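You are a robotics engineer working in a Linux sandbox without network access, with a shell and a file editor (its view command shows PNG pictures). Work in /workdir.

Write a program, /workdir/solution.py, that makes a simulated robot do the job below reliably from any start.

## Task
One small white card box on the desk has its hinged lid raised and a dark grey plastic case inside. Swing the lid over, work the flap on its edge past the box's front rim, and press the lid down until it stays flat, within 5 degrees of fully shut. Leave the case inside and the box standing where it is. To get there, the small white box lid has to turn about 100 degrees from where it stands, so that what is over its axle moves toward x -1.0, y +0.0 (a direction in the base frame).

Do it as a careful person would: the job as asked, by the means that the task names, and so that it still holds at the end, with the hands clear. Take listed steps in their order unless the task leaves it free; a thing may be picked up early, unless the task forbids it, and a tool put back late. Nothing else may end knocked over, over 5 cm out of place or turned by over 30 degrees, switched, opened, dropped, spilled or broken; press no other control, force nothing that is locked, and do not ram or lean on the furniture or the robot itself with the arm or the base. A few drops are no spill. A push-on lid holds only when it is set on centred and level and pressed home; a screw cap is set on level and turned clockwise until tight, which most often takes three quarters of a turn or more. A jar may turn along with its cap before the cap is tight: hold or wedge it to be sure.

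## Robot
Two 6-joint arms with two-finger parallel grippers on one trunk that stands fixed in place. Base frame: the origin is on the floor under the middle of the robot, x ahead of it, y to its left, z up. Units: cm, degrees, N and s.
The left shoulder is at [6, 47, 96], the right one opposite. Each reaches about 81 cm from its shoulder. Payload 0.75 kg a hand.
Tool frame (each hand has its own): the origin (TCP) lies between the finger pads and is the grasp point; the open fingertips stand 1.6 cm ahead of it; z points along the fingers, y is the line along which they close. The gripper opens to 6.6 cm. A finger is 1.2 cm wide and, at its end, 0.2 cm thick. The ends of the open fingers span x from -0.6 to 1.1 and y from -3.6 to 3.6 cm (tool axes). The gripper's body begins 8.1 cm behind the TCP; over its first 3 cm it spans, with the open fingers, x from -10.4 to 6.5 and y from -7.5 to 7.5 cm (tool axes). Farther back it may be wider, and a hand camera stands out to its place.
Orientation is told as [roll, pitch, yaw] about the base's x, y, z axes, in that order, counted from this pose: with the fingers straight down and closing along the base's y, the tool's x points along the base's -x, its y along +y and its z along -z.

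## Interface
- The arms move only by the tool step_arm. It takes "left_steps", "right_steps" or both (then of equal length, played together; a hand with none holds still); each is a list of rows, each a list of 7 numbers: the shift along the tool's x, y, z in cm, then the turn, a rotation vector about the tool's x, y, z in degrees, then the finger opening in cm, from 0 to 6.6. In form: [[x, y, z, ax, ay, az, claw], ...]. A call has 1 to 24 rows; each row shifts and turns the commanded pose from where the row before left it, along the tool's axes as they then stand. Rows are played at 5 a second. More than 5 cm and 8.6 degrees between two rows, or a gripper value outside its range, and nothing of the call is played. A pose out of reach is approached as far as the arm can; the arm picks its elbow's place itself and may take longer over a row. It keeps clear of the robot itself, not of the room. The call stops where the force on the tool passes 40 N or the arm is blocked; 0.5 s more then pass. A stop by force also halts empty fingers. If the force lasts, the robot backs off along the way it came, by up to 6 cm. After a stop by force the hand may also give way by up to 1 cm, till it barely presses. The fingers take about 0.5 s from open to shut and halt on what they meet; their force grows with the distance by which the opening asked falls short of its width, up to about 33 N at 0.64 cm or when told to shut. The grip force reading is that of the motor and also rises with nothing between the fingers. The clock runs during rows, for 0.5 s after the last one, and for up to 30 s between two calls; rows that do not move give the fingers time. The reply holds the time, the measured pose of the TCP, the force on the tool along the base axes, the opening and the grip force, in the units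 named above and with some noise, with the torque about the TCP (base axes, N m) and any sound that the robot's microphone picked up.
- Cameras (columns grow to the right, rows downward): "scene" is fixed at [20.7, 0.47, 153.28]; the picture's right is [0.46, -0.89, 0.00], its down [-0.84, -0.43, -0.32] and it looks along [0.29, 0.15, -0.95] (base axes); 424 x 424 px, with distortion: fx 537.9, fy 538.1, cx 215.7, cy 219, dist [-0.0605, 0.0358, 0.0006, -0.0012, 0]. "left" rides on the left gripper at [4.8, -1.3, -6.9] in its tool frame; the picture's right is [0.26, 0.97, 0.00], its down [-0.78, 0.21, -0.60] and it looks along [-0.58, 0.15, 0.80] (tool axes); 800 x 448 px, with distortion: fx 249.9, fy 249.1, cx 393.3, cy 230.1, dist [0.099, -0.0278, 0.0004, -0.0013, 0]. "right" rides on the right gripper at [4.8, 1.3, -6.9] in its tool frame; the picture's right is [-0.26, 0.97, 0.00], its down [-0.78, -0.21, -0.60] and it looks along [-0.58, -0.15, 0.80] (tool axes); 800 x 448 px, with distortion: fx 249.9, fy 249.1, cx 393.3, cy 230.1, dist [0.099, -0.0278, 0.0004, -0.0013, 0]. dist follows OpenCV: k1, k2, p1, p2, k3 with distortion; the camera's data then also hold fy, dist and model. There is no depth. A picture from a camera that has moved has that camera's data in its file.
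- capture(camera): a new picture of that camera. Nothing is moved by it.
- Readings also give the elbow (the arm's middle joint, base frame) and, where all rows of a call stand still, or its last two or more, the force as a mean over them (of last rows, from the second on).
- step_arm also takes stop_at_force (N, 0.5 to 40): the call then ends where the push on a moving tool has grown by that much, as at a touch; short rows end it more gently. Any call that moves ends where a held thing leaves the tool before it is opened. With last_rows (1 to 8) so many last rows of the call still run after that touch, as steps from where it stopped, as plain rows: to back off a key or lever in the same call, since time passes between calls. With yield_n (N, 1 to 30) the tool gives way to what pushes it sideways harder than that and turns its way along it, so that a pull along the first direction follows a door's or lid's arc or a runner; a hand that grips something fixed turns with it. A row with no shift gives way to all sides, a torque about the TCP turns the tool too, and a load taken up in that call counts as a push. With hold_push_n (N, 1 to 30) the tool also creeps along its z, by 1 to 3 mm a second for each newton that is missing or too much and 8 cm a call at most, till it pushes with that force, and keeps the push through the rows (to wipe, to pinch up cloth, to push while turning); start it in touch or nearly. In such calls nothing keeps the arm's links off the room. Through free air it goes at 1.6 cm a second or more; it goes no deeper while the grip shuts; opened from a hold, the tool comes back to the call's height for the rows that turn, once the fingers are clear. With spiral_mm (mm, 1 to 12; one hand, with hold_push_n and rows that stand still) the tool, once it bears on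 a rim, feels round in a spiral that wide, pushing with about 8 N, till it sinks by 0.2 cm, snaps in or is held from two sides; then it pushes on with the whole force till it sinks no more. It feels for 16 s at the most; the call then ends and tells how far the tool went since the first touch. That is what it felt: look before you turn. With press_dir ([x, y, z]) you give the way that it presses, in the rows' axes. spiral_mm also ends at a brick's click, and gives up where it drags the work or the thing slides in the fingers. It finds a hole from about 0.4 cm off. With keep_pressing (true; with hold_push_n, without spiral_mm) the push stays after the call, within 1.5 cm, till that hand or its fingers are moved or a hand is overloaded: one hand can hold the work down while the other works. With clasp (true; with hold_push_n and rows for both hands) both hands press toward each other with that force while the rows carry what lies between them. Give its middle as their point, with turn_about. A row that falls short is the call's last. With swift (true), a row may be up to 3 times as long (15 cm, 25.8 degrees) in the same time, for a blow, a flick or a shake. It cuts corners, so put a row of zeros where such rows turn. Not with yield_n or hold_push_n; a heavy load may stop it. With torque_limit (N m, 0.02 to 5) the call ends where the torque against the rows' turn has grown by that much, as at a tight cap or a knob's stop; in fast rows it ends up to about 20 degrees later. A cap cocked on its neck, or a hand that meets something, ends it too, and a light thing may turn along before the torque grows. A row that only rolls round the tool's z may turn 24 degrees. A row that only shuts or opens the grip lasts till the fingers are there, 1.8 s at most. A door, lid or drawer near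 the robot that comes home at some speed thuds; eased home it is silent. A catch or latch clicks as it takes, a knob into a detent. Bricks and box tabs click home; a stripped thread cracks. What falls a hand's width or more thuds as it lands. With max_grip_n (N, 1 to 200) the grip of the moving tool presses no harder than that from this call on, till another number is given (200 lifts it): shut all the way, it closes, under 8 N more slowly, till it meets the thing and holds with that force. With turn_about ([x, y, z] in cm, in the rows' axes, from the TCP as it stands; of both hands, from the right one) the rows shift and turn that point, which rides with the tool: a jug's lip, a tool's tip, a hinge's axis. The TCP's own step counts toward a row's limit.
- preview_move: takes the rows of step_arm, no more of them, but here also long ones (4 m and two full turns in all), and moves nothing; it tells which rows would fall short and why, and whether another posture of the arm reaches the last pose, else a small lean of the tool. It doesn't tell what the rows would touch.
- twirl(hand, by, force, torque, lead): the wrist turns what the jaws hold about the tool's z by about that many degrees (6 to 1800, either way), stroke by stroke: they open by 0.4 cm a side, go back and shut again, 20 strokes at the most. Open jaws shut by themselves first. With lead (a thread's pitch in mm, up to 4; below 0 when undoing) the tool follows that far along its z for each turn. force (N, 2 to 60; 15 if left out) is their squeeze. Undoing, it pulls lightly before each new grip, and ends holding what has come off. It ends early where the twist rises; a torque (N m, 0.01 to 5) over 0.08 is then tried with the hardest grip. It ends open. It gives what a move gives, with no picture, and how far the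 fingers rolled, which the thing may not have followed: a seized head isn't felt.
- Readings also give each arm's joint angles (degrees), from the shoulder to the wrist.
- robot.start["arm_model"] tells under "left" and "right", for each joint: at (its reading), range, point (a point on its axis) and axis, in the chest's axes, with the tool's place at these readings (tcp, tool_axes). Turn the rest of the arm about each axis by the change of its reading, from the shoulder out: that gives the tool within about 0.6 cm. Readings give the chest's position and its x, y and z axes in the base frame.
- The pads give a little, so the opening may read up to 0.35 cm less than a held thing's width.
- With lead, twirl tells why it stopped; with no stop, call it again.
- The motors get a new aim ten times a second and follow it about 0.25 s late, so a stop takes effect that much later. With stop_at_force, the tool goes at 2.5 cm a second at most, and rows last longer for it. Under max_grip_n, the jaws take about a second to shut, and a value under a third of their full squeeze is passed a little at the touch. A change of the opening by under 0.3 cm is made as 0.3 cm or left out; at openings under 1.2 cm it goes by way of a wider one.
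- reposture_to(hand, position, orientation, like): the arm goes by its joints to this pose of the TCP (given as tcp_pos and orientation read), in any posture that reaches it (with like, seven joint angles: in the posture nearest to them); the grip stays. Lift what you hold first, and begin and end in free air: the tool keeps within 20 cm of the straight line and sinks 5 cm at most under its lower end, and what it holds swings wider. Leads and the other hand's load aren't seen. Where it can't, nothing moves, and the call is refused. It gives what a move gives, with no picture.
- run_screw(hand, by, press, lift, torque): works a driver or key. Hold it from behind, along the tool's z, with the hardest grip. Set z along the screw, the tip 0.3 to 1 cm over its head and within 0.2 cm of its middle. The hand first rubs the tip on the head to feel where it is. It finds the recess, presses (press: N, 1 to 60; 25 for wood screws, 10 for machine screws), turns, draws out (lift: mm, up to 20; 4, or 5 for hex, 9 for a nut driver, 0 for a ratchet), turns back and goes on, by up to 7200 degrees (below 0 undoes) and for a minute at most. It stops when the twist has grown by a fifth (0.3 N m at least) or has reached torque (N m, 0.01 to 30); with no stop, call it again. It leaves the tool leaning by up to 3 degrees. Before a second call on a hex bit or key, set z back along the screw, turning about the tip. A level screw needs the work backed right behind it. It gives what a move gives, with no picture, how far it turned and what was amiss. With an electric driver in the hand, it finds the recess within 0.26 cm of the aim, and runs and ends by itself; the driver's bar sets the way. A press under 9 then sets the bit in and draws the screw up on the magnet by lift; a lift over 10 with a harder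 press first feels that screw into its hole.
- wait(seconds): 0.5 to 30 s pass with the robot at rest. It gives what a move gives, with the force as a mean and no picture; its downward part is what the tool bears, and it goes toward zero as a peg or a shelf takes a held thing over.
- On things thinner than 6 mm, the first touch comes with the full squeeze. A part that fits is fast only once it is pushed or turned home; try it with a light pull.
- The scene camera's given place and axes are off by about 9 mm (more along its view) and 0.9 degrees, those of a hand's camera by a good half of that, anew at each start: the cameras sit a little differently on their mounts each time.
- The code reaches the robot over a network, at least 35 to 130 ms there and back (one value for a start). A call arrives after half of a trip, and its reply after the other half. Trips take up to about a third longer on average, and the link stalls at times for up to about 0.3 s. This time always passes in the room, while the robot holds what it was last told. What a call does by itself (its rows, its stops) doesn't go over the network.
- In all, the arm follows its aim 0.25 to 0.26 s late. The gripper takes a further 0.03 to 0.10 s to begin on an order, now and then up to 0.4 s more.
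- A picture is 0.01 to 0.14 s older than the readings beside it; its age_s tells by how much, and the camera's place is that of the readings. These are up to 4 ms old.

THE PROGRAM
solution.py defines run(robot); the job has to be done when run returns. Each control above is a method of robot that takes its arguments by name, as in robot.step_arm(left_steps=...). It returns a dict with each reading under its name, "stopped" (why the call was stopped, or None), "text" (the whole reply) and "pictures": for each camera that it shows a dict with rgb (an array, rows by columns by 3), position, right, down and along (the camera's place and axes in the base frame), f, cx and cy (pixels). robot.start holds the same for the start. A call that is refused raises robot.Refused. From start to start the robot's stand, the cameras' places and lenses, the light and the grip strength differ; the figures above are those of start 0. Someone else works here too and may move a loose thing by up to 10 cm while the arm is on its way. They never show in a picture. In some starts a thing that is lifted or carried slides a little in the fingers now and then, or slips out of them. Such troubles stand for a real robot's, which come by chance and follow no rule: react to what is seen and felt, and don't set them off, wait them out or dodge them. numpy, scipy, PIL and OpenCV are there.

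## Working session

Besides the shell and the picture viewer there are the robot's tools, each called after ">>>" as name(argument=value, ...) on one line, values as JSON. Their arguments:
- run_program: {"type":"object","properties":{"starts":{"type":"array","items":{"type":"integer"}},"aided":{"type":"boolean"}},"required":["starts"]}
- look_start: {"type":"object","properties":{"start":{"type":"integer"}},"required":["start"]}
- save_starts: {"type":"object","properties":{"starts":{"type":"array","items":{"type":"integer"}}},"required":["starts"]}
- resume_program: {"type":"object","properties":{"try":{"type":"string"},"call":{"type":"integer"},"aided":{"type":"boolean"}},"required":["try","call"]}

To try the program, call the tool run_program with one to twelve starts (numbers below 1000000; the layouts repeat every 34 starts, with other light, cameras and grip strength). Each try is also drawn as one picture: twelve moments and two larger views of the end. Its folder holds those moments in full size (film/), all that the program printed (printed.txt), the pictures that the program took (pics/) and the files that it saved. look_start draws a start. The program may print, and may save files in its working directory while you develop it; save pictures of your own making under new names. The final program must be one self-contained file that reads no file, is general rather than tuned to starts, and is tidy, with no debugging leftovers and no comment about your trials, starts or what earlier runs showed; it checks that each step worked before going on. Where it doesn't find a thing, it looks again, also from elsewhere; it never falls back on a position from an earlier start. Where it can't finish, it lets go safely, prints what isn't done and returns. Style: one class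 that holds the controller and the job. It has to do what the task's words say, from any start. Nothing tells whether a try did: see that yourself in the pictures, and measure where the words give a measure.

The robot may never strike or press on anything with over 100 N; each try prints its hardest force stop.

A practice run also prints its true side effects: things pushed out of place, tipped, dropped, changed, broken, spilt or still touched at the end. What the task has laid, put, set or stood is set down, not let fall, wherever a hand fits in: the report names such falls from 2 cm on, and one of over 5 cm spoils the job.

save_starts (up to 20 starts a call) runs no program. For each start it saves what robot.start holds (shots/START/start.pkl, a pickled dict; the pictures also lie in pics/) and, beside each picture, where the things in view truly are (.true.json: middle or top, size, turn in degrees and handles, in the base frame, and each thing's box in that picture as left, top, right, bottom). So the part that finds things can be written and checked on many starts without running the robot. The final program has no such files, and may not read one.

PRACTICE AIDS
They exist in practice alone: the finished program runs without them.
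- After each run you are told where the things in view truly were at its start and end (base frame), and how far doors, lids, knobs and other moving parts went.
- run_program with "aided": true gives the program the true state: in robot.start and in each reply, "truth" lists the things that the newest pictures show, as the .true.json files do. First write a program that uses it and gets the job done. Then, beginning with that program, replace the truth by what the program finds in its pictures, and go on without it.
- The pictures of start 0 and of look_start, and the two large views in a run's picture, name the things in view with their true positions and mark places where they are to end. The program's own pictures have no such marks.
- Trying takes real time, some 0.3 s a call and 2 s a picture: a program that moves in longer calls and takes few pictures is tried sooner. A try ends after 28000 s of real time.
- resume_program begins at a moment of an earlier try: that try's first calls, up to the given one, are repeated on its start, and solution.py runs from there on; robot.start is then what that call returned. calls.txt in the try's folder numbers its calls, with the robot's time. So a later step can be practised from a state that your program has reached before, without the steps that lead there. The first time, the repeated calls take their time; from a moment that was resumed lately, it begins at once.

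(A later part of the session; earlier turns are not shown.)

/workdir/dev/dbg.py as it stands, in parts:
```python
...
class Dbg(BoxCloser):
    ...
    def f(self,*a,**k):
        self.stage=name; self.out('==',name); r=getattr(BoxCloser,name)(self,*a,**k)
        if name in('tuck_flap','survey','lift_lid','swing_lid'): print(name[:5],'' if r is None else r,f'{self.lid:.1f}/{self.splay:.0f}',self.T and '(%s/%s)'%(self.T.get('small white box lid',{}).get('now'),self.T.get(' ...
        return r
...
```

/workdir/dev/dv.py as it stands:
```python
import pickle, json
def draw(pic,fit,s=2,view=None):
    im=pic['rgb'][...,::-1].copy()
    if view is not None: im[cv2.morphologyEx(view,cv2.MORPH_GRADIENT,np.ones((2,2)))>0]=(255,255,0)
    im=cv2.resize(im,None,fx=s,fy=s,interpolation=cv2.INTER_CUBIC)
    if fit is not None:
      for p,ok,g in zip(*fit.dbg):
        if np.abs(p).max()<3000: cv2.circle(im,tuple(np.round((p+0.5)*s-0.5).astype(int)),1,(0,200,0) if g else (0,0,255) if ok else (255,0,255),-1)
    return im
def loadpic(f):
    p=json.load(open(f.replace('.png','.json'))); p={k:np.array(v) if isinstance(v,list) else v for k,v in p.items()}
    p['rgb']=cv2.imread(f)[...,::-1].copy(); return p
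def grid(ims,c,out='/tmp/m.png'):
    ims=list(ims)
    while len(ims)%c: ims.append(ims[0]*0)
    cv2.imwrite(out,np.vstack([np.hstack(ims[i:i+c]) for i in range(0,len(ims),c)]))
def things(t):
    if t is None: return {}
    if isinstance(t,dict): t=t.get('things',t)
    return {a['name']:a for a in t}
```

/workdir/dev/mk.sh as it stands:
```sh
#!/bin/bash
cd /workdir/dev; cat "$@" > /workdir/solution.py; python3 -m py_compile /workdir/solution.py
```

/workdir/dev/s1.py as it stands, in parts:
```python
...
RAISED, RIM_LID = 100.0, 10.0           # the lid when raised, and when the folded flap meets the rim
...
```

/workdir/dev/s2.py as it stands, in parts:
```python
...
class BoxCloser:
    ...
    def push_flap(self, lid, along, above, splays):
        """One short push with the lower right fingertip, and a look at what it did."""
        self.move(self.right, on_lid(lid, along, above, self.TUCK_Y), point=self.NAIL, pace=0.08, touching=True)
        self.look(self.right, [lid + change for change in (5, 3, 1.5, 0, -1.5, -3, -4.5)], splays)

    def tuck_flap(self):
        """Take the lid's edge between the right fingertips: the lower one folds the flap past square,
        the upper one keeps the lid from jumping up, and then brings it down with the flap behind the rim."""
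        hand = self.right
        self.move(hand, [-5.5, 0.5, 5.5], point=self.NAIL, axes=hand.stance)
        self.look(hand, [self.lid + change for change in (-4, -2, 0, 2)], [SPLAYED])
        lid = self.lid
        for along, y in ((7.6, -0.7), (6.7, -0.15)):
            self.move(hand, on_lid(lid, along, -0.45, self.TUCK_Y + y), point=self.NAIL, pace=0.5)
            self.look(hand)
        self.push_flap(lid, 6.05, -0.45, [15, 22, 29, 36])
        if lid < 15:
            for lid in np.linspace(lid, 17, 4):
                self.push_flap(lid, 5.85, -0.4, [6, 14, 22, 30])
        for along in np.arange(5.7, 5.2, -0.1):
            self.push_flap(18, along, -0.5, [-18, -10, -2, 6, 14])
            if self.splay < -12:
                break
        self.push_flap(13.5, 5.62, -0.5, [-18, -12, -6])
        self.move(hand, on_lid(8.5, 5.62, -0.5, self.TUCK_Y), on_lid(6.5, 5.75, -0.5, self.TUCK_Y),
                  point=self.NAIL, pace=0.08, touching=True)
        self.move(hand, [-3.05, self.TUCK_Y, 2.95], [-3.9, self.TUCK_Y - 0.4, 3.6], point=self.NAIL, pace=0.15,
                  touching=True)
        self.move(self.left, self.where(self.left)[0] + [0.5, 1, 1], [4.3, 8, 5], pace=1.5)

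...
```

View /tmp/m.png

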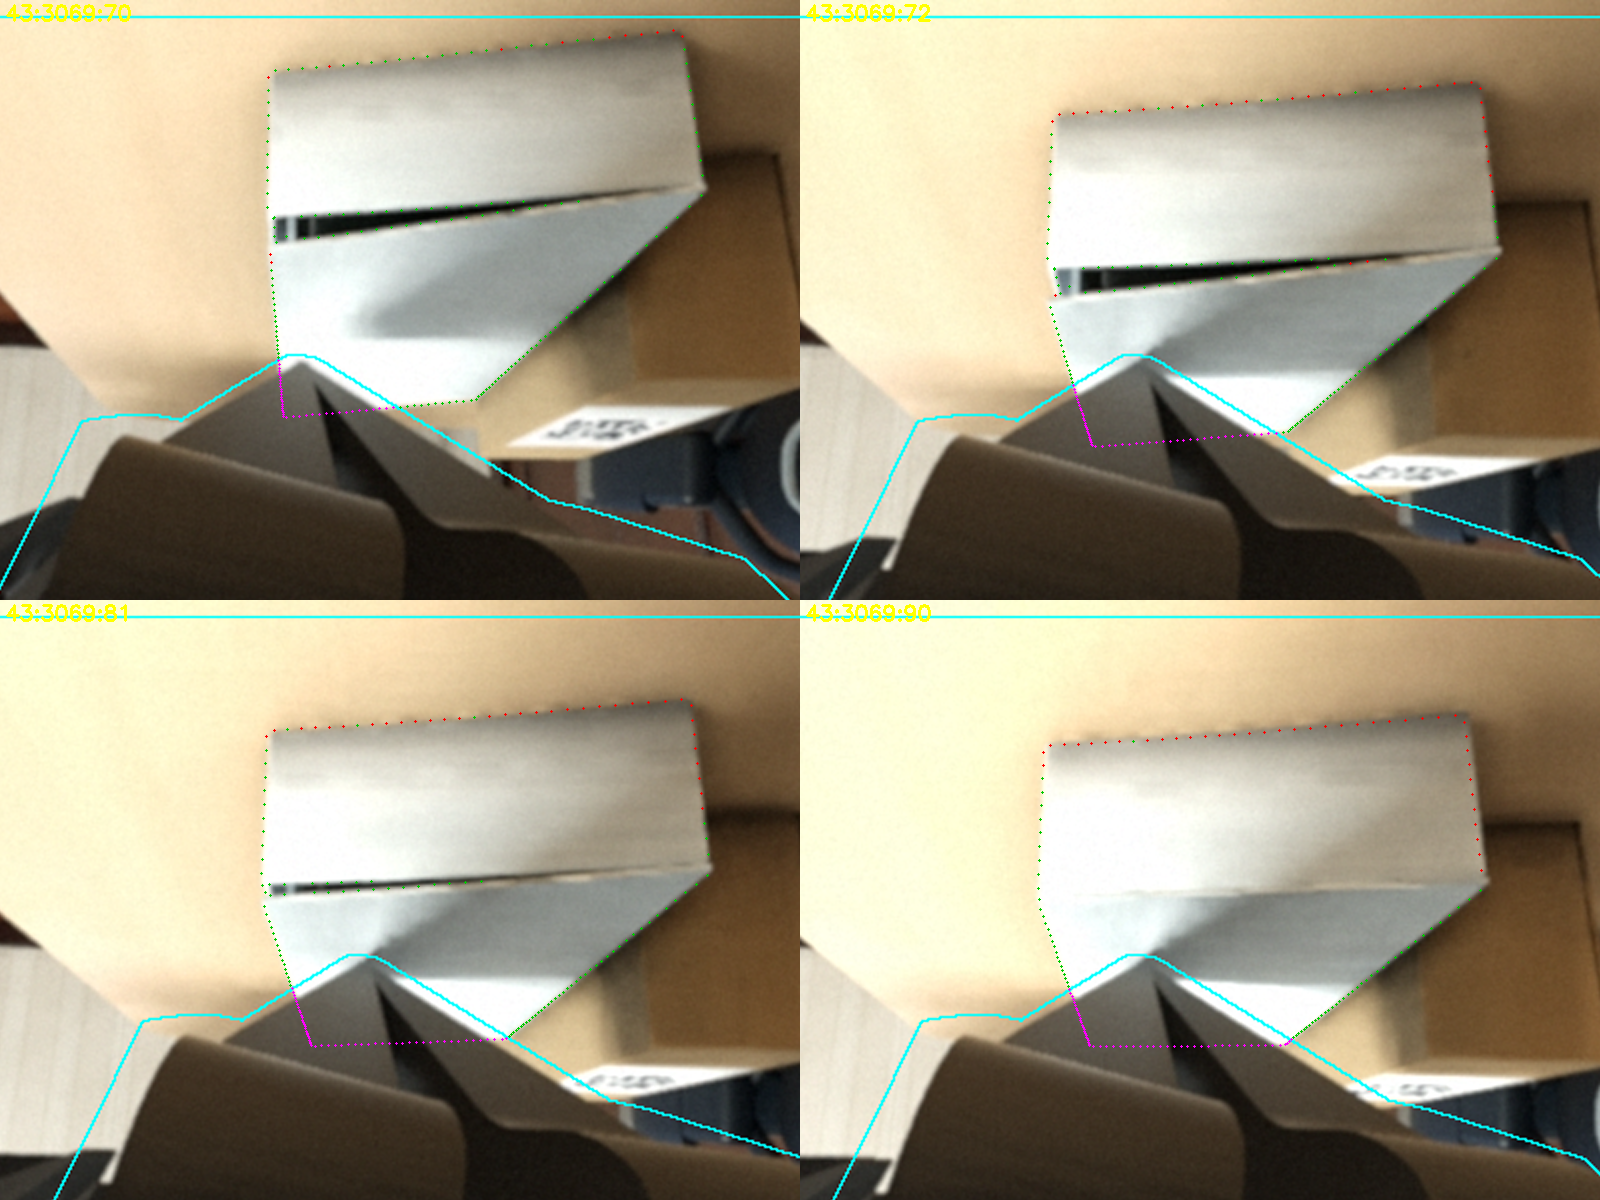

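```bash
cd /workdir; cat > dev/tm.py <<'P'
import re,sys,glob
for d in sys.argv[1:]:
    L=open(d+'/log.txt').read().split('== tuck_flap')[1:]
    for t in L:
        t=t.split('\n== ')[0]
        m=re.findall(r'r ok  lid (\S+) sp (\S+) .* at \[([^]]*)\].*TRUE \[[^]]*\] (\S+) lid (\S+) splay (\S+)',t)
        print(d[5:].ljust(14),' '.join('%s/%.0f(%s)'%(x[4],float(x[5]),x[2].split()[2]) for x in m[2:]),m[-1][3] if m else '')
P
python3 dev/tm.py runs/041_* runs/042_start2009 runs/042_start1002 runs/043_*
```

```text
041_start1001  18.6/37(4.47) 17.9/19(4.15) 15.0/5(3.95) 14.7/1(3.87) 14.7/-6(3.81) 18.3/-20(3.81) 13.7/-17(3.4) -88.0
041_start1002  15.6/37(4.08) 14.0/10(3.84) 13.5/-1(3.71) 15.9/-19(3.75) 12.2/-20(3.35) -89.0
041_start2006  17.5/37(4.15) 17.2/7(3.93) 14.2/-1(3.8) 17.3/-20(3.79) 15.0/-20(3.56) -90.0
041_start2049  16.6/37(4.14) 16.2/9(3.84) 13.7/10(3.85) 13.5/8(3.83) 13.2/-4(3.69) 19.0/-20(3.81) 7.2/-14(2.72) -85.0
041_start2052  18.8/37(4.68) 18.7/29(4.48) 18.2/17(4.37) 17.0/9(4.21) 17.0/-4(4.14) 22.8/-20(4.13) 23.6/-20(4.14) 8.9/-5(3.05) -81.0
041_start77    18.1/37(4.42) 17.1/12(4.1) 16.2/-0(4.03) 16.3/-7(4.) 20.0/-20(3.94) 11.0/-12(3.08) -86.0
042_start2009  19.3/33(4.21) 19.1/16(4.13) 14.3/2(3.81) 16.1/-11(3.85) 13.1/-20(3.36) -91.0
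042_start1002  17.3/37(4.29) 16.0/14(3.99) 14.4/-3(3.86) 19.3/-20(3.9) 15.9/-20(3.53) -90.0
043_start3060  18.9/37(4.44) 18.9/13(4.29) 17.4/-6(4.11) 19.9/-20(4.) 17.2/-20(3.66) -90.0
043_start3063  16.8/37(4.08) 16.7/8(3.82) 12.7/8(3.74) 12.7/-5(3.64) 17.7/-20(3.75) 12.0/-20(3.17) -89.0
043_start3066  17.1/37(4.07) 16.9/22(3.9) 13.4/9(3.8) 13.4/9(3.81) 11.1/8(3.56) 10.9/6(3.53) 11.5/-6(3.47) 10.5/-4(3.29) -94.0
043_start3066  8.6/37(3.27) 8.6/18(3.11) 8.7/18(3.07) 10.1/10(3.35) 11.6/7(3.52) 13.4/10(3.73) 17.1/2(4.09) 16.5/-8(3.94) 20.5/-20(3.98) 12.3/-18(3.2) -89.0
043_start3069  18.4/37(4.38) 18.0/15(4.1) 15.6/6(4.03) 14.6/-7(3.85) 18.2/-20(3.78) 12.0/-20(3.17) -86.0
043_start3072  16.6/37(4.25) 14.9/14(3.8) 13.9/-8(3.75) 16.4/-20(3.65) 14.1/-20(3.39) -89.0
043_start3094  17.9/37(4.15) 17.5/9(3.97) 13.5/-3(3.72) 17.0/-20(3.72) 14.4/-20(3.47) -92.0
043_start3097  16.8/37(4.09) 15.8/14(3.9) 14.1/-1(3.8) 18.7/-20(3.86) 15.2/-20(3.5) -90.0
043_start3100  18.9/37(4.09) 18.5/12(4.05) 15.4/1(3.96) 18.2/-18(3.87) 16.3/-20(3.67) -90.0
043_start3103  17.6/37(4.25) 17.1/13(3.94) 14.5/1(3.85) 14.4/-10(3.76) 17.2/-20(3.69) 12.2/-17(3.17) -87.0
043_start3106  18.5/37(4.31) 18.3/14(4.12) 12.3/6(3.68) 13.1/-7(3.66) 17.6/-20(3.68) 14.3/-20(3.37) -89.0
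```

```bash
cd /workdir/dev; cp s2.py s2_i.py; python3 - <<'P'
s=open('s2.py').read()
def rep(a,b):
    global s
    assert s.count(a)==1,(s.count(a),a)
    s=s.replace(a,b)
rep('''        for along in np.arange(5.7, 5.2, -0.1):
            self.push_flap(18, along, -0.5, [-18, -10, -2, 6, 14])
            if self.splay < -12:
                break
''','''        lid = 18
        for along in np.arange(5.7, 5.1, -0.1):
            self.push_flap(lid, along, -0.5, [-18, -10, -2, 6, 14])
            if self.splay < -12:
                break
            if self.lid < RIM_LID + 4:      # The lid is sinking, and the flap must stay clear of the rim.
                lid += 0.8
''')
rep("for change in (5, 3, 1.5, 0, -1.5, -3, -4.5)], splays)","for change in (5, 3, 1.5, 0, -1.5, -3, -4.5, -6)], splays)")
open('s2.py','w').write(s)
import numpy as np; print(np.arange(5.7,5.2,-0.1),np.arange(5.7,5.1,-0.1))
P
sed -i 's/np.arange(5.7, 5.1, -0.1)/(5.7, 5.6, 5.5, 5.4, 5.3, 5.2)/' s2.py; grep -n "for along in" s2.py
cat > x8.py <<'P'

class Faulty(Dbg):
    done=set()
    def once(self,k):
        if k in self.done: return False
        self.done.add(k); return True
    def push_flap(self,*a):
        super().push_flap(*a)
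        if a[1]<5.8 and self.once('c'): raise RuntimeError('fault c')
    def look(self,hand,*a,**k):
        f=super().look(hand,*a,**k)
        if self.stage=='press_lid' and a and self.once('d'): raise RuntimeError('fault d')
        return f
def run(robot):
    y=[t for t in things(robot.start['truth']).values() if t['name']=='small white box'][0]['centre'][1]
    (Faulty if y<5 else Dbg)(robot).run()
P
./mk.sh s1.py s2.py dv.py dbg.py x8.py
```

```text
[5.7 5.6 5.5 5.4 5.3] [5.7 5.6 5.5 5.4 5.3 5.2 5.1]
371:        for along in (5.7, 5.6, 5.5, 5.4, 5.3, 5.2):
```

>>> run_program(starts=[3066,3063,3106,2049,1001,1002], aided=true)

```text
start 3066: the program ran to its end; ended at 114 s after 83 calls; force stops 0; side effects: none; picture: runs/044_start3066/film.png
truly, at the start (base frame, cm): small white box lid middle [54.0, 6.1, 76.4], turned to 99.6 degrees (shut 0.0, open 150.0); small white box tuck flap middle [54.1, 6.1, 79.5], turned to -36.6 degrees (shut -40.0, open 20.0); board case middle [50.5, 6.0, 72.0], turned -90.0 degrees; small white box middle [50.4, 6.0, 71.9], turned -90.0 degrees; right clamp knob middle [42.7, 23.7, 63.7], turned to 0.0 degrees (shut 0.0, open 90.0); brown camera box middle [55.5, 5.1, 73.0], turned -91.0 degrees; brown camera box lid middle [57.0, 5.1, 73.0], turned to -0.0 degrees (shut 0.0, open 150.0); desk crank middle [40.7, 9.6, 60.2], turned to -0.0 degrees (shut 0.0, open 14400.0); right ear cup middle [66.7, 3.1, 75.6], turned to 0.0 degrees (shut 0.0, open 25.0); computer mouse middle [45.8, 35.5, 59.0], turned -77.0 degrees; mouse mat middle [48.9, 35.4, 56.9], turned -90.0 degrees
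truly, at the end (base frame, cm): small white box lid middle [50.3, 6.6, 73.3], turned to -0.0 degrees (shut 0.0, open 150.0); small white box middle [50.3, 6.6, 71.9], turned -94.0 degrees; brown camera box middle [55.5, 5.1, 73.0], turned -91.0 degrees; brown camera box lid middle [57.0, 5.1, 73.0], turned to -0.0 degrees (shut 0.0, open 150.0); computer mouse middle [45.8, 35.5, 59.0], turned -77.0 degrees; desk crank middle [40.7, 9.6, 60.2], turned to -0.0 degrees (shut 0.0, open 14400.0)
truly, parts that move: small white box lid turns from 0 (shut) to 150 (open) degrees: 99.6 at the start, -0 to 99.6 on the way, -0 at the end; small white box tuck flap turns from -40 (shut) to 20 (open) degrees: -36.6 at the start, -36.9 to 13 on the way, -0.2 at the end; right clamp knob turns from 0 (shut) to 90 (open) degrees: 0 at the start, 0 to 0 on the way, 0 at the end; brown camera box lid turns from 0 (shut) to 150 (open) degrees: -0 at the start, -0 to -0 on the way, -0 at the end; desk crank turns from 0 (shut) to 14400 (open) degrees: -0 at the start, -0 to -0 on the way, -0 at the end; right ear cup turns from 0 (shut) to 25 (open) degrees: 0 at the start, 0 to 0 on the way, 0 at the end; right key slides from 0 (shut) to 4 (open) mm: -0 at the start, -0 to -0 on the way, -0 at the end; left ear cup turns from 0 (shut) to -25 (open) degrees: -0 at the start, -0 to -0 on the way, -0 at the end
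surve  99.4/37 (99.6/-36.6); swing  20.2/36 (19.9/-36.9); tuck_  8.9/-18 (11.4/10.2); [ ([66, 130, 0], [72, 130, 1]) ([65, 97, 1], [71, 97, 42]) ] surve  5.0/-3 (4.2/3.2); surve  -0.4/-3 (-0.0/-0.2); The box is shut: its flap is inside and its lid 0.0 degrees from flat.

start 3063: the program ran to its end; ended at 113 s after 80 calls; force stops 0; side effects: none; picture: runs/044_start3063/film.png
truly, at the start (base frame, cm): small white box lid middle [54.0, 6.1, 76.4], turned to 99.6 degrees (shut 0.0, open 150.0); small white box tuck flap middle [54.1, 6.1, 79.5], turned to -36.6 degrees (shut -40.0, open 20.0); board case middle [50.5, 6.0, 72.0], turned -90.0 degrees; small white box middle [50.4, 6.0, 71.9], turned -90.0 degrees; brown camera box middle [55.5, 5.1, 73.0], turned -91.0 degrees; brown camera box lid middle [57.0, 5.1, 73.0], turned to -0.0 degrees (shut 0.0, open 150.0); right speaker grille middle [81.1, 28.3, 84.9], turned -91.0 degrees; headphones middle [69.6, -3.9, 74.4], turned -90.0 degrees; right ear cup middle [66.7, 3.1, 75.6], turned to 0.0 degrees (shut 0.0, open 25.0); computer mouse middle [45.8, 35.5, 59.0], turned -77.0 degrees; mouse mat middle [48.9, 35.4, 56.9], turned -90.0 degrees; desk crank middle [40.7, 9.6, 60.2], turned to -0.0 degrees (shut 0.0, open 14400.0); wooden writing slope middle [55.7, 62.4, 74.1], turned -89.0 degrees; left ear cup middle [72.5, 3.1, 75.6], turned to -0.0 degrees (shut 0.0, open -25.0); right key middle [39.6, 47.0, 59.3], slid to -0.0 (shut 0.0, open 0.4); Up key middle [41.5, 48.9, 59.4], slid to -0.0 (shut 0.0, open 0.4)
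truly, at the end (base frame, cm): small white box lid middle [50.7, 6.2, 73.3], turned to -0.0 degrees (shut 0.0, open 150.0); small white box middle [50.7, 6.2, 71.9], turned -87.0 degrees; brown camera box middle [55.6, 5.1, 73.0], turned -90.0 degrees; brown camera box lid middle [57.1, 5.1, 73.0], turned to -0.0 degrees (shut 0.0, open 150.0); computer mouse middle [45.8, 35.5, 59.0], turned -77.0 degrees; desk crank middle [40.7, 9.6, 60.2], turned to -0.0 degrees (shut 0.0, open 14400.0)
truly, parts that move: small white box lid turns from 0 (shut) to 150 (open) degrees: 99.6 at the start, -0 to 99.6 on the way, -0 at the end; small white box tuck flap turns from -40 (shut) to 20 (open) degrees: -36.6 at the start, -36.9 to 20 on the way, -0.2 at the end; brown camera box lid turns from 0 (shut) to 150 (open) degrees: -0 at the start, -0 to -0 on the way, -0 at the end; right ear cup turns from 0 (shut) to 25 (open) degrees: 0 at the start, 0 to 0 on the way, 0 at the end; desk crank turns from 0 (shut) to 14400 (open) degrees: -0 at the start, -0 to -0 on the way, -0 at the end; left ear cup turns from 0 (shut) to -25 (open) degrees: -0 at the start, -0 to -0 on the way, -0 at the end; right key slides from 0 (shut) to 4 (open) mm: -0 at the start, -0 to -0 on the way, -0 at the end; Up key slides from 0 (shut) to 4 (open) mm: -0 at the start, -0 to -0 on the way, -0 at the end
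right stance 1; surve  99.9/37 (99.6/-36.6); swing  19.1/34 (19.0/-36.9); tuck_  12.6/-19 (12.0/20.0); [ ([74, 132, 1], [76, 132, 1]) ([74, 99, 1], [75, 99, 42]) ] surve  6.1/-3 (5.6/4.0); surve  0.2/-3 (-0.0/-0.2); The box is shut: its flap is inside and its lid 0.2 degrees from flat.

start 3106: the program ran to its end; ended at 112 s after 84 calls; force stops 0; side effects: none; picture: runs/044_start3106/film.png
truly, at the start (base frame, cm): small white box lid middle [54.0, 6.1, 76.4], turned to 99.6 degrees (shut 0.0, open 150.0); small white box tuck flap middle [54.1, 6.1, 79.5], turned to -36.6 degrees (shut -40.0, open 20.0); right clamp knob middle [42.7, 23.7, 63.7], turned to 0.0 degrees (shut 0.0, open 90.0); board case middle [50.5, 6.0, 72.0], turned -90.0 degrees; small white box middle [50.4, 6.0, 71.9], turned -90.0 degrees; brown camera box middle [55.5, 5.1, 73.0], turned -91.0 degrees; brown camera box lid middle [57.0, 5.1, 73.0], turned to -0.0 degrees (shut 0.0, open 150.0); desk crank middle [40.7, 9.6, 60.2], turned to -0.0 degrees (shut 0.0, open 14400.0); computer mouse middle [45.8, 35.5, 59.0], turned -77.0 degrees; right ear cup middle [66.7, 3.1, 75.6], turned to 0.0 degrees (shut 0.0, open 25.0); mouse mat middle [48.9, 35.4, 56.9], turned -90.0 degrees; headphones middle [69.6, -3.9, 74.4], turned -90.0 degrees; right key middle [39.6, 47.0, 59.3], slid to -0.0 (shut 0.0, open 0.4); down key middle [39.6, 48.9, 59.3], slid to -0.0 (shut 0.0, open 0.4); Up key middle [41.5, 48.9, 59.4], slid to -0.0 (shut 0.0, open 0.4)
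truly, at the end (base frame, cm): small white box lid middle [50.5, 6.2, 73.3], turned to -0.0 degrees (shut 0.0, open 150.0); small white box middle [50.5, 6.2, 71.9], turned -89.0 degrees; brown camera box middle [55.5, 5.1, 73.0], turned -91.0 degrees; brown camera box lid middle [57.0, 5.1, 73.0], turned to -0.0 degrees (shut 0.0, open 150.0); desk crank middle [40.7, 9.6, 60.2], turned to -0.0 degrees (shut 0.0, open 14400.0)
truly, parts that move: small white box lid turns from 0 (shut) to 150 (open) degrees: 99.6 at the start, -0 to 99.6 on the way, -0 at the end; small white box tuck flap turns from -40 (shut) to 20 (open) degrees: -36.6 at the start, -36.9 to 20 on the way, -0.2 at the end; right clamp knob turns from 0 (shut) to 90 (open) degrees: 0 at the start, 0 to 0 on the way, 0 at the end; brown camera box lid turns from 0 (shut) to 150 (open) degrees: -0 at the start, -0 to -0 on the way, -0 at the end; desk crank turns from 0 (shut) to 14400 (open) degrees: -0 at the start, -0 to -0 on the way, -0 at the end; right ear cup turns from 0 (shut) to 25 (open) degrees: 0 at the start, 0 to 0 on the way, 0 at the end; right key slides from 0 (shut) to 4 (open) mm: -0 at the start, -0 to -0 on the way, -0 at the end; down key slides from 0 (shut) to 4 (open) mm: -0 at the start, -0 to -0 on the way, -0 at the end
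right stance 3; surve  100.4/37 (99.6/-36.6); swing  19.2/38 (19.0/-36.9); tuck_  15.0/-17 (14.4/17.0); [ ([73, 132, 0], [75, 132, 1]) ([73, 99, 1], [75, 99, 42]) ] surve  6.2/-3 (5.5/3.9); surve  0.0/-3 (-0.0/-0.2); The box is shut: its flap is inside and its lid 0.0 degrees from flat.

start 2049: the program ran to its end; ended at 118 s after 86 calls; force stops 0; side effects: none; picture: runs/044_start2049/film.png
truly, at the start (base frame, cm): small white box lid middle [54.0, 6.1, 76.4], turned to 99.6 degrees (shut 0.0, open 150.0); small white box tuck flap middle [54.1, 6.1, 79.5], turned to -36.6 degrees (shut -40.0, open 20.0); board case middle [50.5, 6.0, 72.0], turned -90.0 degrees; small white box middle [50.4, 6.0, 71.9], turned -90.0 degrees; brown camera box middle [55.5, 5.1, 73.0], turned -91.0 degrees; brown camera box lid middle [57.0, 5.1, 73.0], turned to -0.0 degrees (shut 0.0, open 150.0); right speaker grille middle [81.1, 28.3, 84.9], turned -91.0 degrees; right ear cup middle [66.7, 3.1, 75.6], turned to 0.0 degrees (shut 0.0, open 25.0); computer mouse middle [45.8, 35.5, 59.0], turned -77.0 degrees; wooden writing slope middle [55.7, 62.4, 74.1], turned -89.0 degrees; headphones middle [69.6, -3.9, 74.4], turned -90.0 degrees; desk crank middle [40.7, 9.6, 60.2], turned to -0.0 degrees (shut 0.0, open 14400.0); mouse mat middle [48.9, 35.4, 56.9], turned -90.0 degrees
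truly, at the end (base frame, cm): small white box lid middle [50.8, 6.2, 73.3], turned to -0.0 degrees (shut 0.0, open 150.0); small white box middle [50.8, 6.2, 71.9], turned -89.0 degrees; brown camera box middle [55.5, 5.1, 73.0], turned -91.0 degrees; brown camera box lid middle [57.0, 5.1, 73.0], turned to -0.0 degrees (shut 0.0, open 150.0); computer mouse middle [45.8, 35.5, 59.0], turned -77.0 degrees; desk crank middle [40.7, 9.6, 60.2], turned to -0.0 degrees (shut 0.0, open 14400.0)
truly, parts that move: small white box lid turns from 0 (shut) to 150 (open) degrees: 99.6 at the start, -0 to 99.6 on the way, -0 at the end; small white box tuck flap turns from -40 (shut) to 20 (open) degrees: -36.6 at the start, -36.9 to 20 on the way, -0.2 at the end; brown camera box lid turns from 0 (shut) to 150 (open) degrees: -0 at the start, -0 to -0 on the way, -0 at the end; right ear cup turns from 0 (shut) to 25 (open) degrees: 0 at the start, 0 to 0 on the way, 0 at the end; desk crank turns from 0 (shut) to 14400 (open) degrees: -0 at the start, -0 to -0 on the way, -0 at the end; left ear cup turns from 0 (shut) to -25 (open) degrees: -0 at the start, -0 to -0 on the way, -0 at the end; right key slides from 0 (shut) to 4 (open) mm: -0 at the start, -0 to -0 on the way, -0 at the end; Up key slides from 0 (shut) to 4 (open) mm: -0 at the start, -0 to -0 on the way, -0 at the end
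right stance 1; surve  100.1/37 (99.6/-36.6); swing  20.2/37 (19.8/-36.9); tuck_  14.7/-20 (14.0/20.0); [ ([73, 132, 0], [75, 132, 1]) ([74, 99, 2], [75, 99, 42]) ] surve  6.0/-3 (5.3/3.8); surve  0.2/-3 (-0.0/-0.2); The box is shut: its flap is inside and its lid 0.2 degrees from flat.

start 1001: the program ran to its end; ended at 216 s after 152 calls; force stops 0; side effects: none; picture: runs/044_start1001/film.png
truly, at the start (base frame, cm): small white box lid middle [49.0, -3.9, 76.4], turned to 99.6 degrees (shut 0.0, open 150.0); small white box tuck flap middle [49.1, -3.9, 79.5], turned to -36.6 degrees (shut -40.0, open 20.0); brown camera box middle [50.5, -4.9, 73.0], turned -91.0 degrees; board case middle [45.5, -4.0, 72.0], turned -90.0 degrees; small white box middle [45.4, -4.0, 71.9], turned -90.0 degrees; brown camera box lid middle [52.0, -4.9, 73.0], turned to -0.0 degrees (shut 0.0, open 150.0); right ear cup middle [61.7, -6.9, 75.6], turned to 0.0 degrees (shut 0.0, open 25.0); headphones middle [64.6, -13.9, 74.4], turned -90.0 degrees; left ear cup middle [67.5, -6.9, 75.6], turned to -0.0 degrees (shut 0.0, open -25.0); headphone pouch middle [69.5, -9.2, 71.2], turned -90.0 degrees; desk crank middle [35.7, -0.4, 60.2], turned to -0.0 degrees (shut 0.0, open 14400.0)
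truly, at the end (base frame, cm): small white box lid middle [45.4, -3.8, 73.3], turned to -0.0 degrees (shut 0.0, open 150.0); brown camera box middle [50.5, -4.9, 73.0], turned -91.0 degrees; small white box middle [45.4, -3.8, 71.9], turned -90.0 degrees; brown camera box lid middle [52.0, -4.9, 73.0], turned to -0.0 degrees (shut 0.0, open 150.0); wooden writing slope middle [50.7, 52.4, 74.1], turned -89.0 degrees; headphones middle [64.6, -13.9, 74.4], turned -90.0 degrees; right ear cup middle [61.7, -6.9, 75.6], turned to 0.0 degrees (shut 0.0, open 25.0); computer mouse middle [40.8, 25.5, 59.0], turned -77.0 degrees; right key middle [34.6, 37.0, 59.3], slid to -0.0 (shut 0.0, open 0.4); down key middle [34.6, 38.9, 59.3], slid to -0.0 (shut 0.0, open 0.4); left key middle [34.6, 40.8, 59.3], slid to -0.0 (shut 0.0, open 0.4); right speaker grille middle [76.1, 18.3, 84.9], turned -91.0 degrees; right ctrl key middle [34.6, 43.4, 59.3], slid to -0.0 (shut 0.0, open 0.4); mouse mat middle [43.9, 25.4, 56.9], turned -90.0 degrees; menu key middle [34.7, 45.8, 59.3], slid to -0.0 (shut 0.0, open 0.4); left ear cup middle [67.5, -6.9, 75.6], turned to -0.0 degrees (shut 0.0, open -25.0)
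truly, parts that move: small white box lid turns from 0 (shut) to 150 (open) degrees: 99.6 at the start, -0 to 99.6 on the way, -0 at the end; small white box tuck flap turns from -40 (shut) to 20 (open) degrees: -36.6 at the start, -36.9 to 16.3 on the way, -0.2 at the end; brown camera box lid turns from 0 (shut) to 150 (open) degrees: -0 at the start, -0 to -0 on the way, -0 at the end; right ear cup turns from 0 (shut) to 25 (open) degrees: 0 at the start, 0 to 0 on the way, 0 at the end; left ear cup turns from 0 (shut) to -25 (open) degrees: -0 at the start, -0 to -0 on the way, -0 at the end; desk crank turns from 0 (shut) to 14400 (open) degrees: -0 at the start, -0 to -0 on the way, -0 at the end; right key slides from 0 (shut) to 4 (open) mm: -0 at the start, -0 to -0 on the way, -0 at the end; down key slides from 0 (shut) to 4 (open) mm: -0 at the start, -0 to -0 on the way, -0 at the end
left stance 1; surve  99.9/37 (99.6/-36.6); swing  19.0/37 (18.8/-36.9); Drawing back: fault c.
left stance 1; surve  13.8/37 (13.3/-36.8); tuck_  9.1/-18 (13.7/5.5); [ ([70, 131, 1], [72, 131, 1]) ([71, 98, 2], [72, 98, 42]) ] surve  5.0/-3 (4.3/3.3); Drawing back: fault d.
left stance 1; [ ([70, 131, 1], [72, 131, 2]) ([70, 98, 2], [72, 98, 42]) ] surve  4.8/-3 (4.3/3.3); surve  0.3/-3 (-0.0/None); The box is shut: its flap is inside and its lid 0.3 degrees from flat.

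start 1002: the program ran to its end; ended at 210 s after 148 calls; force stops 0; side effects: none; picture: runs/044_start1002/film.png
truly, at the start (base frame, cm): small white box lid middle [49.0, 1.1, 76.4], turned to 99.6 degrees (shut 0.0, open 150.0); small white box tuck flap middle [49.1, 1.1, 79.5], turned to -36.6 degrees (shut -40.0, open 20.0); board case middle [45.5, 1.0, 72.0], turned -90.0 degrees; brown camera box middle [50.5, 0.1, 73.0], turned -91.0 degrees; small white box middle [45.4, 1.0, 71.9], turned -90.0 degrees; brown camera box lid middle [52.0, 0.1, 73.0], turned to -0.0 degrees (shut 0.0, open 150.0); right ear cup middle [61.7, -1.9, 75.6], turned to 0.0 degrees (shut 0.0, open 25.0); headphones middle [64.6, -8.9, 74.4], turned -90.0 degrees; left ear cup middle [67.5, -1.9, 75.6], turned to -0.0 degrees (shut 0.0, open -25.0); headphone pouch middle [69.5, -4.2, 71.2], turned -90.0 degrees; desk crank middle [35.7, 4.6, 60.2], turned to -0.0 degrees (shut 0.0, open 14400.0); right speaker grille middle [76.1, 23.3, 84.9], turned -91.0 degrees
truly, at the end (base frame, cm): small white box lid middle [45.6, 1.1, 73.3], turned to -0.0 degrees (shut 0.0, open 150.0); small white box middle [45.6, 1.1, 71.9], turned -85.0 degrees; brown camera box middle [50.5, 0.1, 73.0], turned -90.0 degrees; computer mouse middle [40.8, 30.5, 59.0], turned -77.0 degrees; brown camera box lid middle [52.0, 0.1, 73.0], turned to -0.0 degrees (shut 0.0, open 150.0); wooden writing slope middle [50.7, 57.4, 74.1], turned -89.0 degrees; headphones middle [64.6, -8.9, 74.4], turned -90.0 degrees; right speaker grille middle [76.1, 23.3, 84.9], turned -91.0 degrees; mouse mat middle [43.9, 30.4, 56.9], turned -90.0 degrees; right ear cup middle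 [61.7, -1.9, 75.6], turned to 0.0 degrees (shut 0.0, open 25.0)
truly, parts that move: small white box lid turns from 0 (shut) to 150 (open) degrees: 99.6 at the start, -0 to 99.6 on the way, -0 at the end; small white box tuck flap turns from -40 (shut) to 20 (open) degrees: -36.6 at the start, -36.9 to 20 on the way, -0.2 at the end; brown camera box lid turns from 0 (shut) to 150 (open) degrees: -0 at the start, -0 to -0 on the way, -0 at the end; right ear cup turns from 0 (shut) to 25 (open) degrees: 0 at the start, 0 to 0 on the way, 0 at the end; left ear cup turns from 0 (shut) to -25 (open) degrees: -0 at the start, -0 to -0 on the way, -0 at the end; desk crank turns from 0 (shut) to 14400 (open) degrees: -0 at the start, -0 to -0 on the way, -0 at the end; right key slides from 0 (shut) to 4 (open) mm: -0 at the start, -0 to -0 on the way, -0 at the end; down key slides from 0 (shut) to 4 (open) mm: -0 at the start, -0 to -0 on the way, -0 at the end
surve  100.1/37 (99.6/-36.6); swing  18.5/36 (18.1/-36.9); Drawing back: fault c.
surve  13.0/37 (12.6/-36.8); tuck_  14.7/-20 (14.0/20.0); [ ([75, 126, 0], [77, 126, 2]) ([75, 93, 1], [77, 93, 42]) ] surve  7.6/-3 (6.5/4.4); Drawing back: fault d.
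[ ([73, 122, 0], [75, 122, 1]) ([73, 89, 2], [75, 89, 42]) ] surve  6.1/-3 (5.3/3.8); surve  -0.1/-3 (-0.0/-0.2); The box is shut: its flap is inside and its lid 0.0 degrees from flat.
```

```bash
cd /workdir && cat dev/final.sh && dev/final.sh; wc -l solution.py; grep -n -E "DBG|SHORT|lastfit|dbg|truth" solution.py; awk 'length>120' solution.py | wc -l
```

```text
#!/bin/bash
cd /workdir/dev
python3 - <<'P'
a=open('s1.py').read().rstrip('\n'); b=open('s2.py').read().strip('\n')
s=a+'\n\n\n'+b+'\n\n\ndef run(robot):\n    BoxCloser(robot).run()\n'
s=''.join(l for l in s.splitlines(True) if '# DBG' not in l and 'fit_fingers.dbg' not in l)
open('/workdir/solution.py','w').write(s)
P
python3 -m py_compile /workdir/solution.py
806 solution.py
0
```

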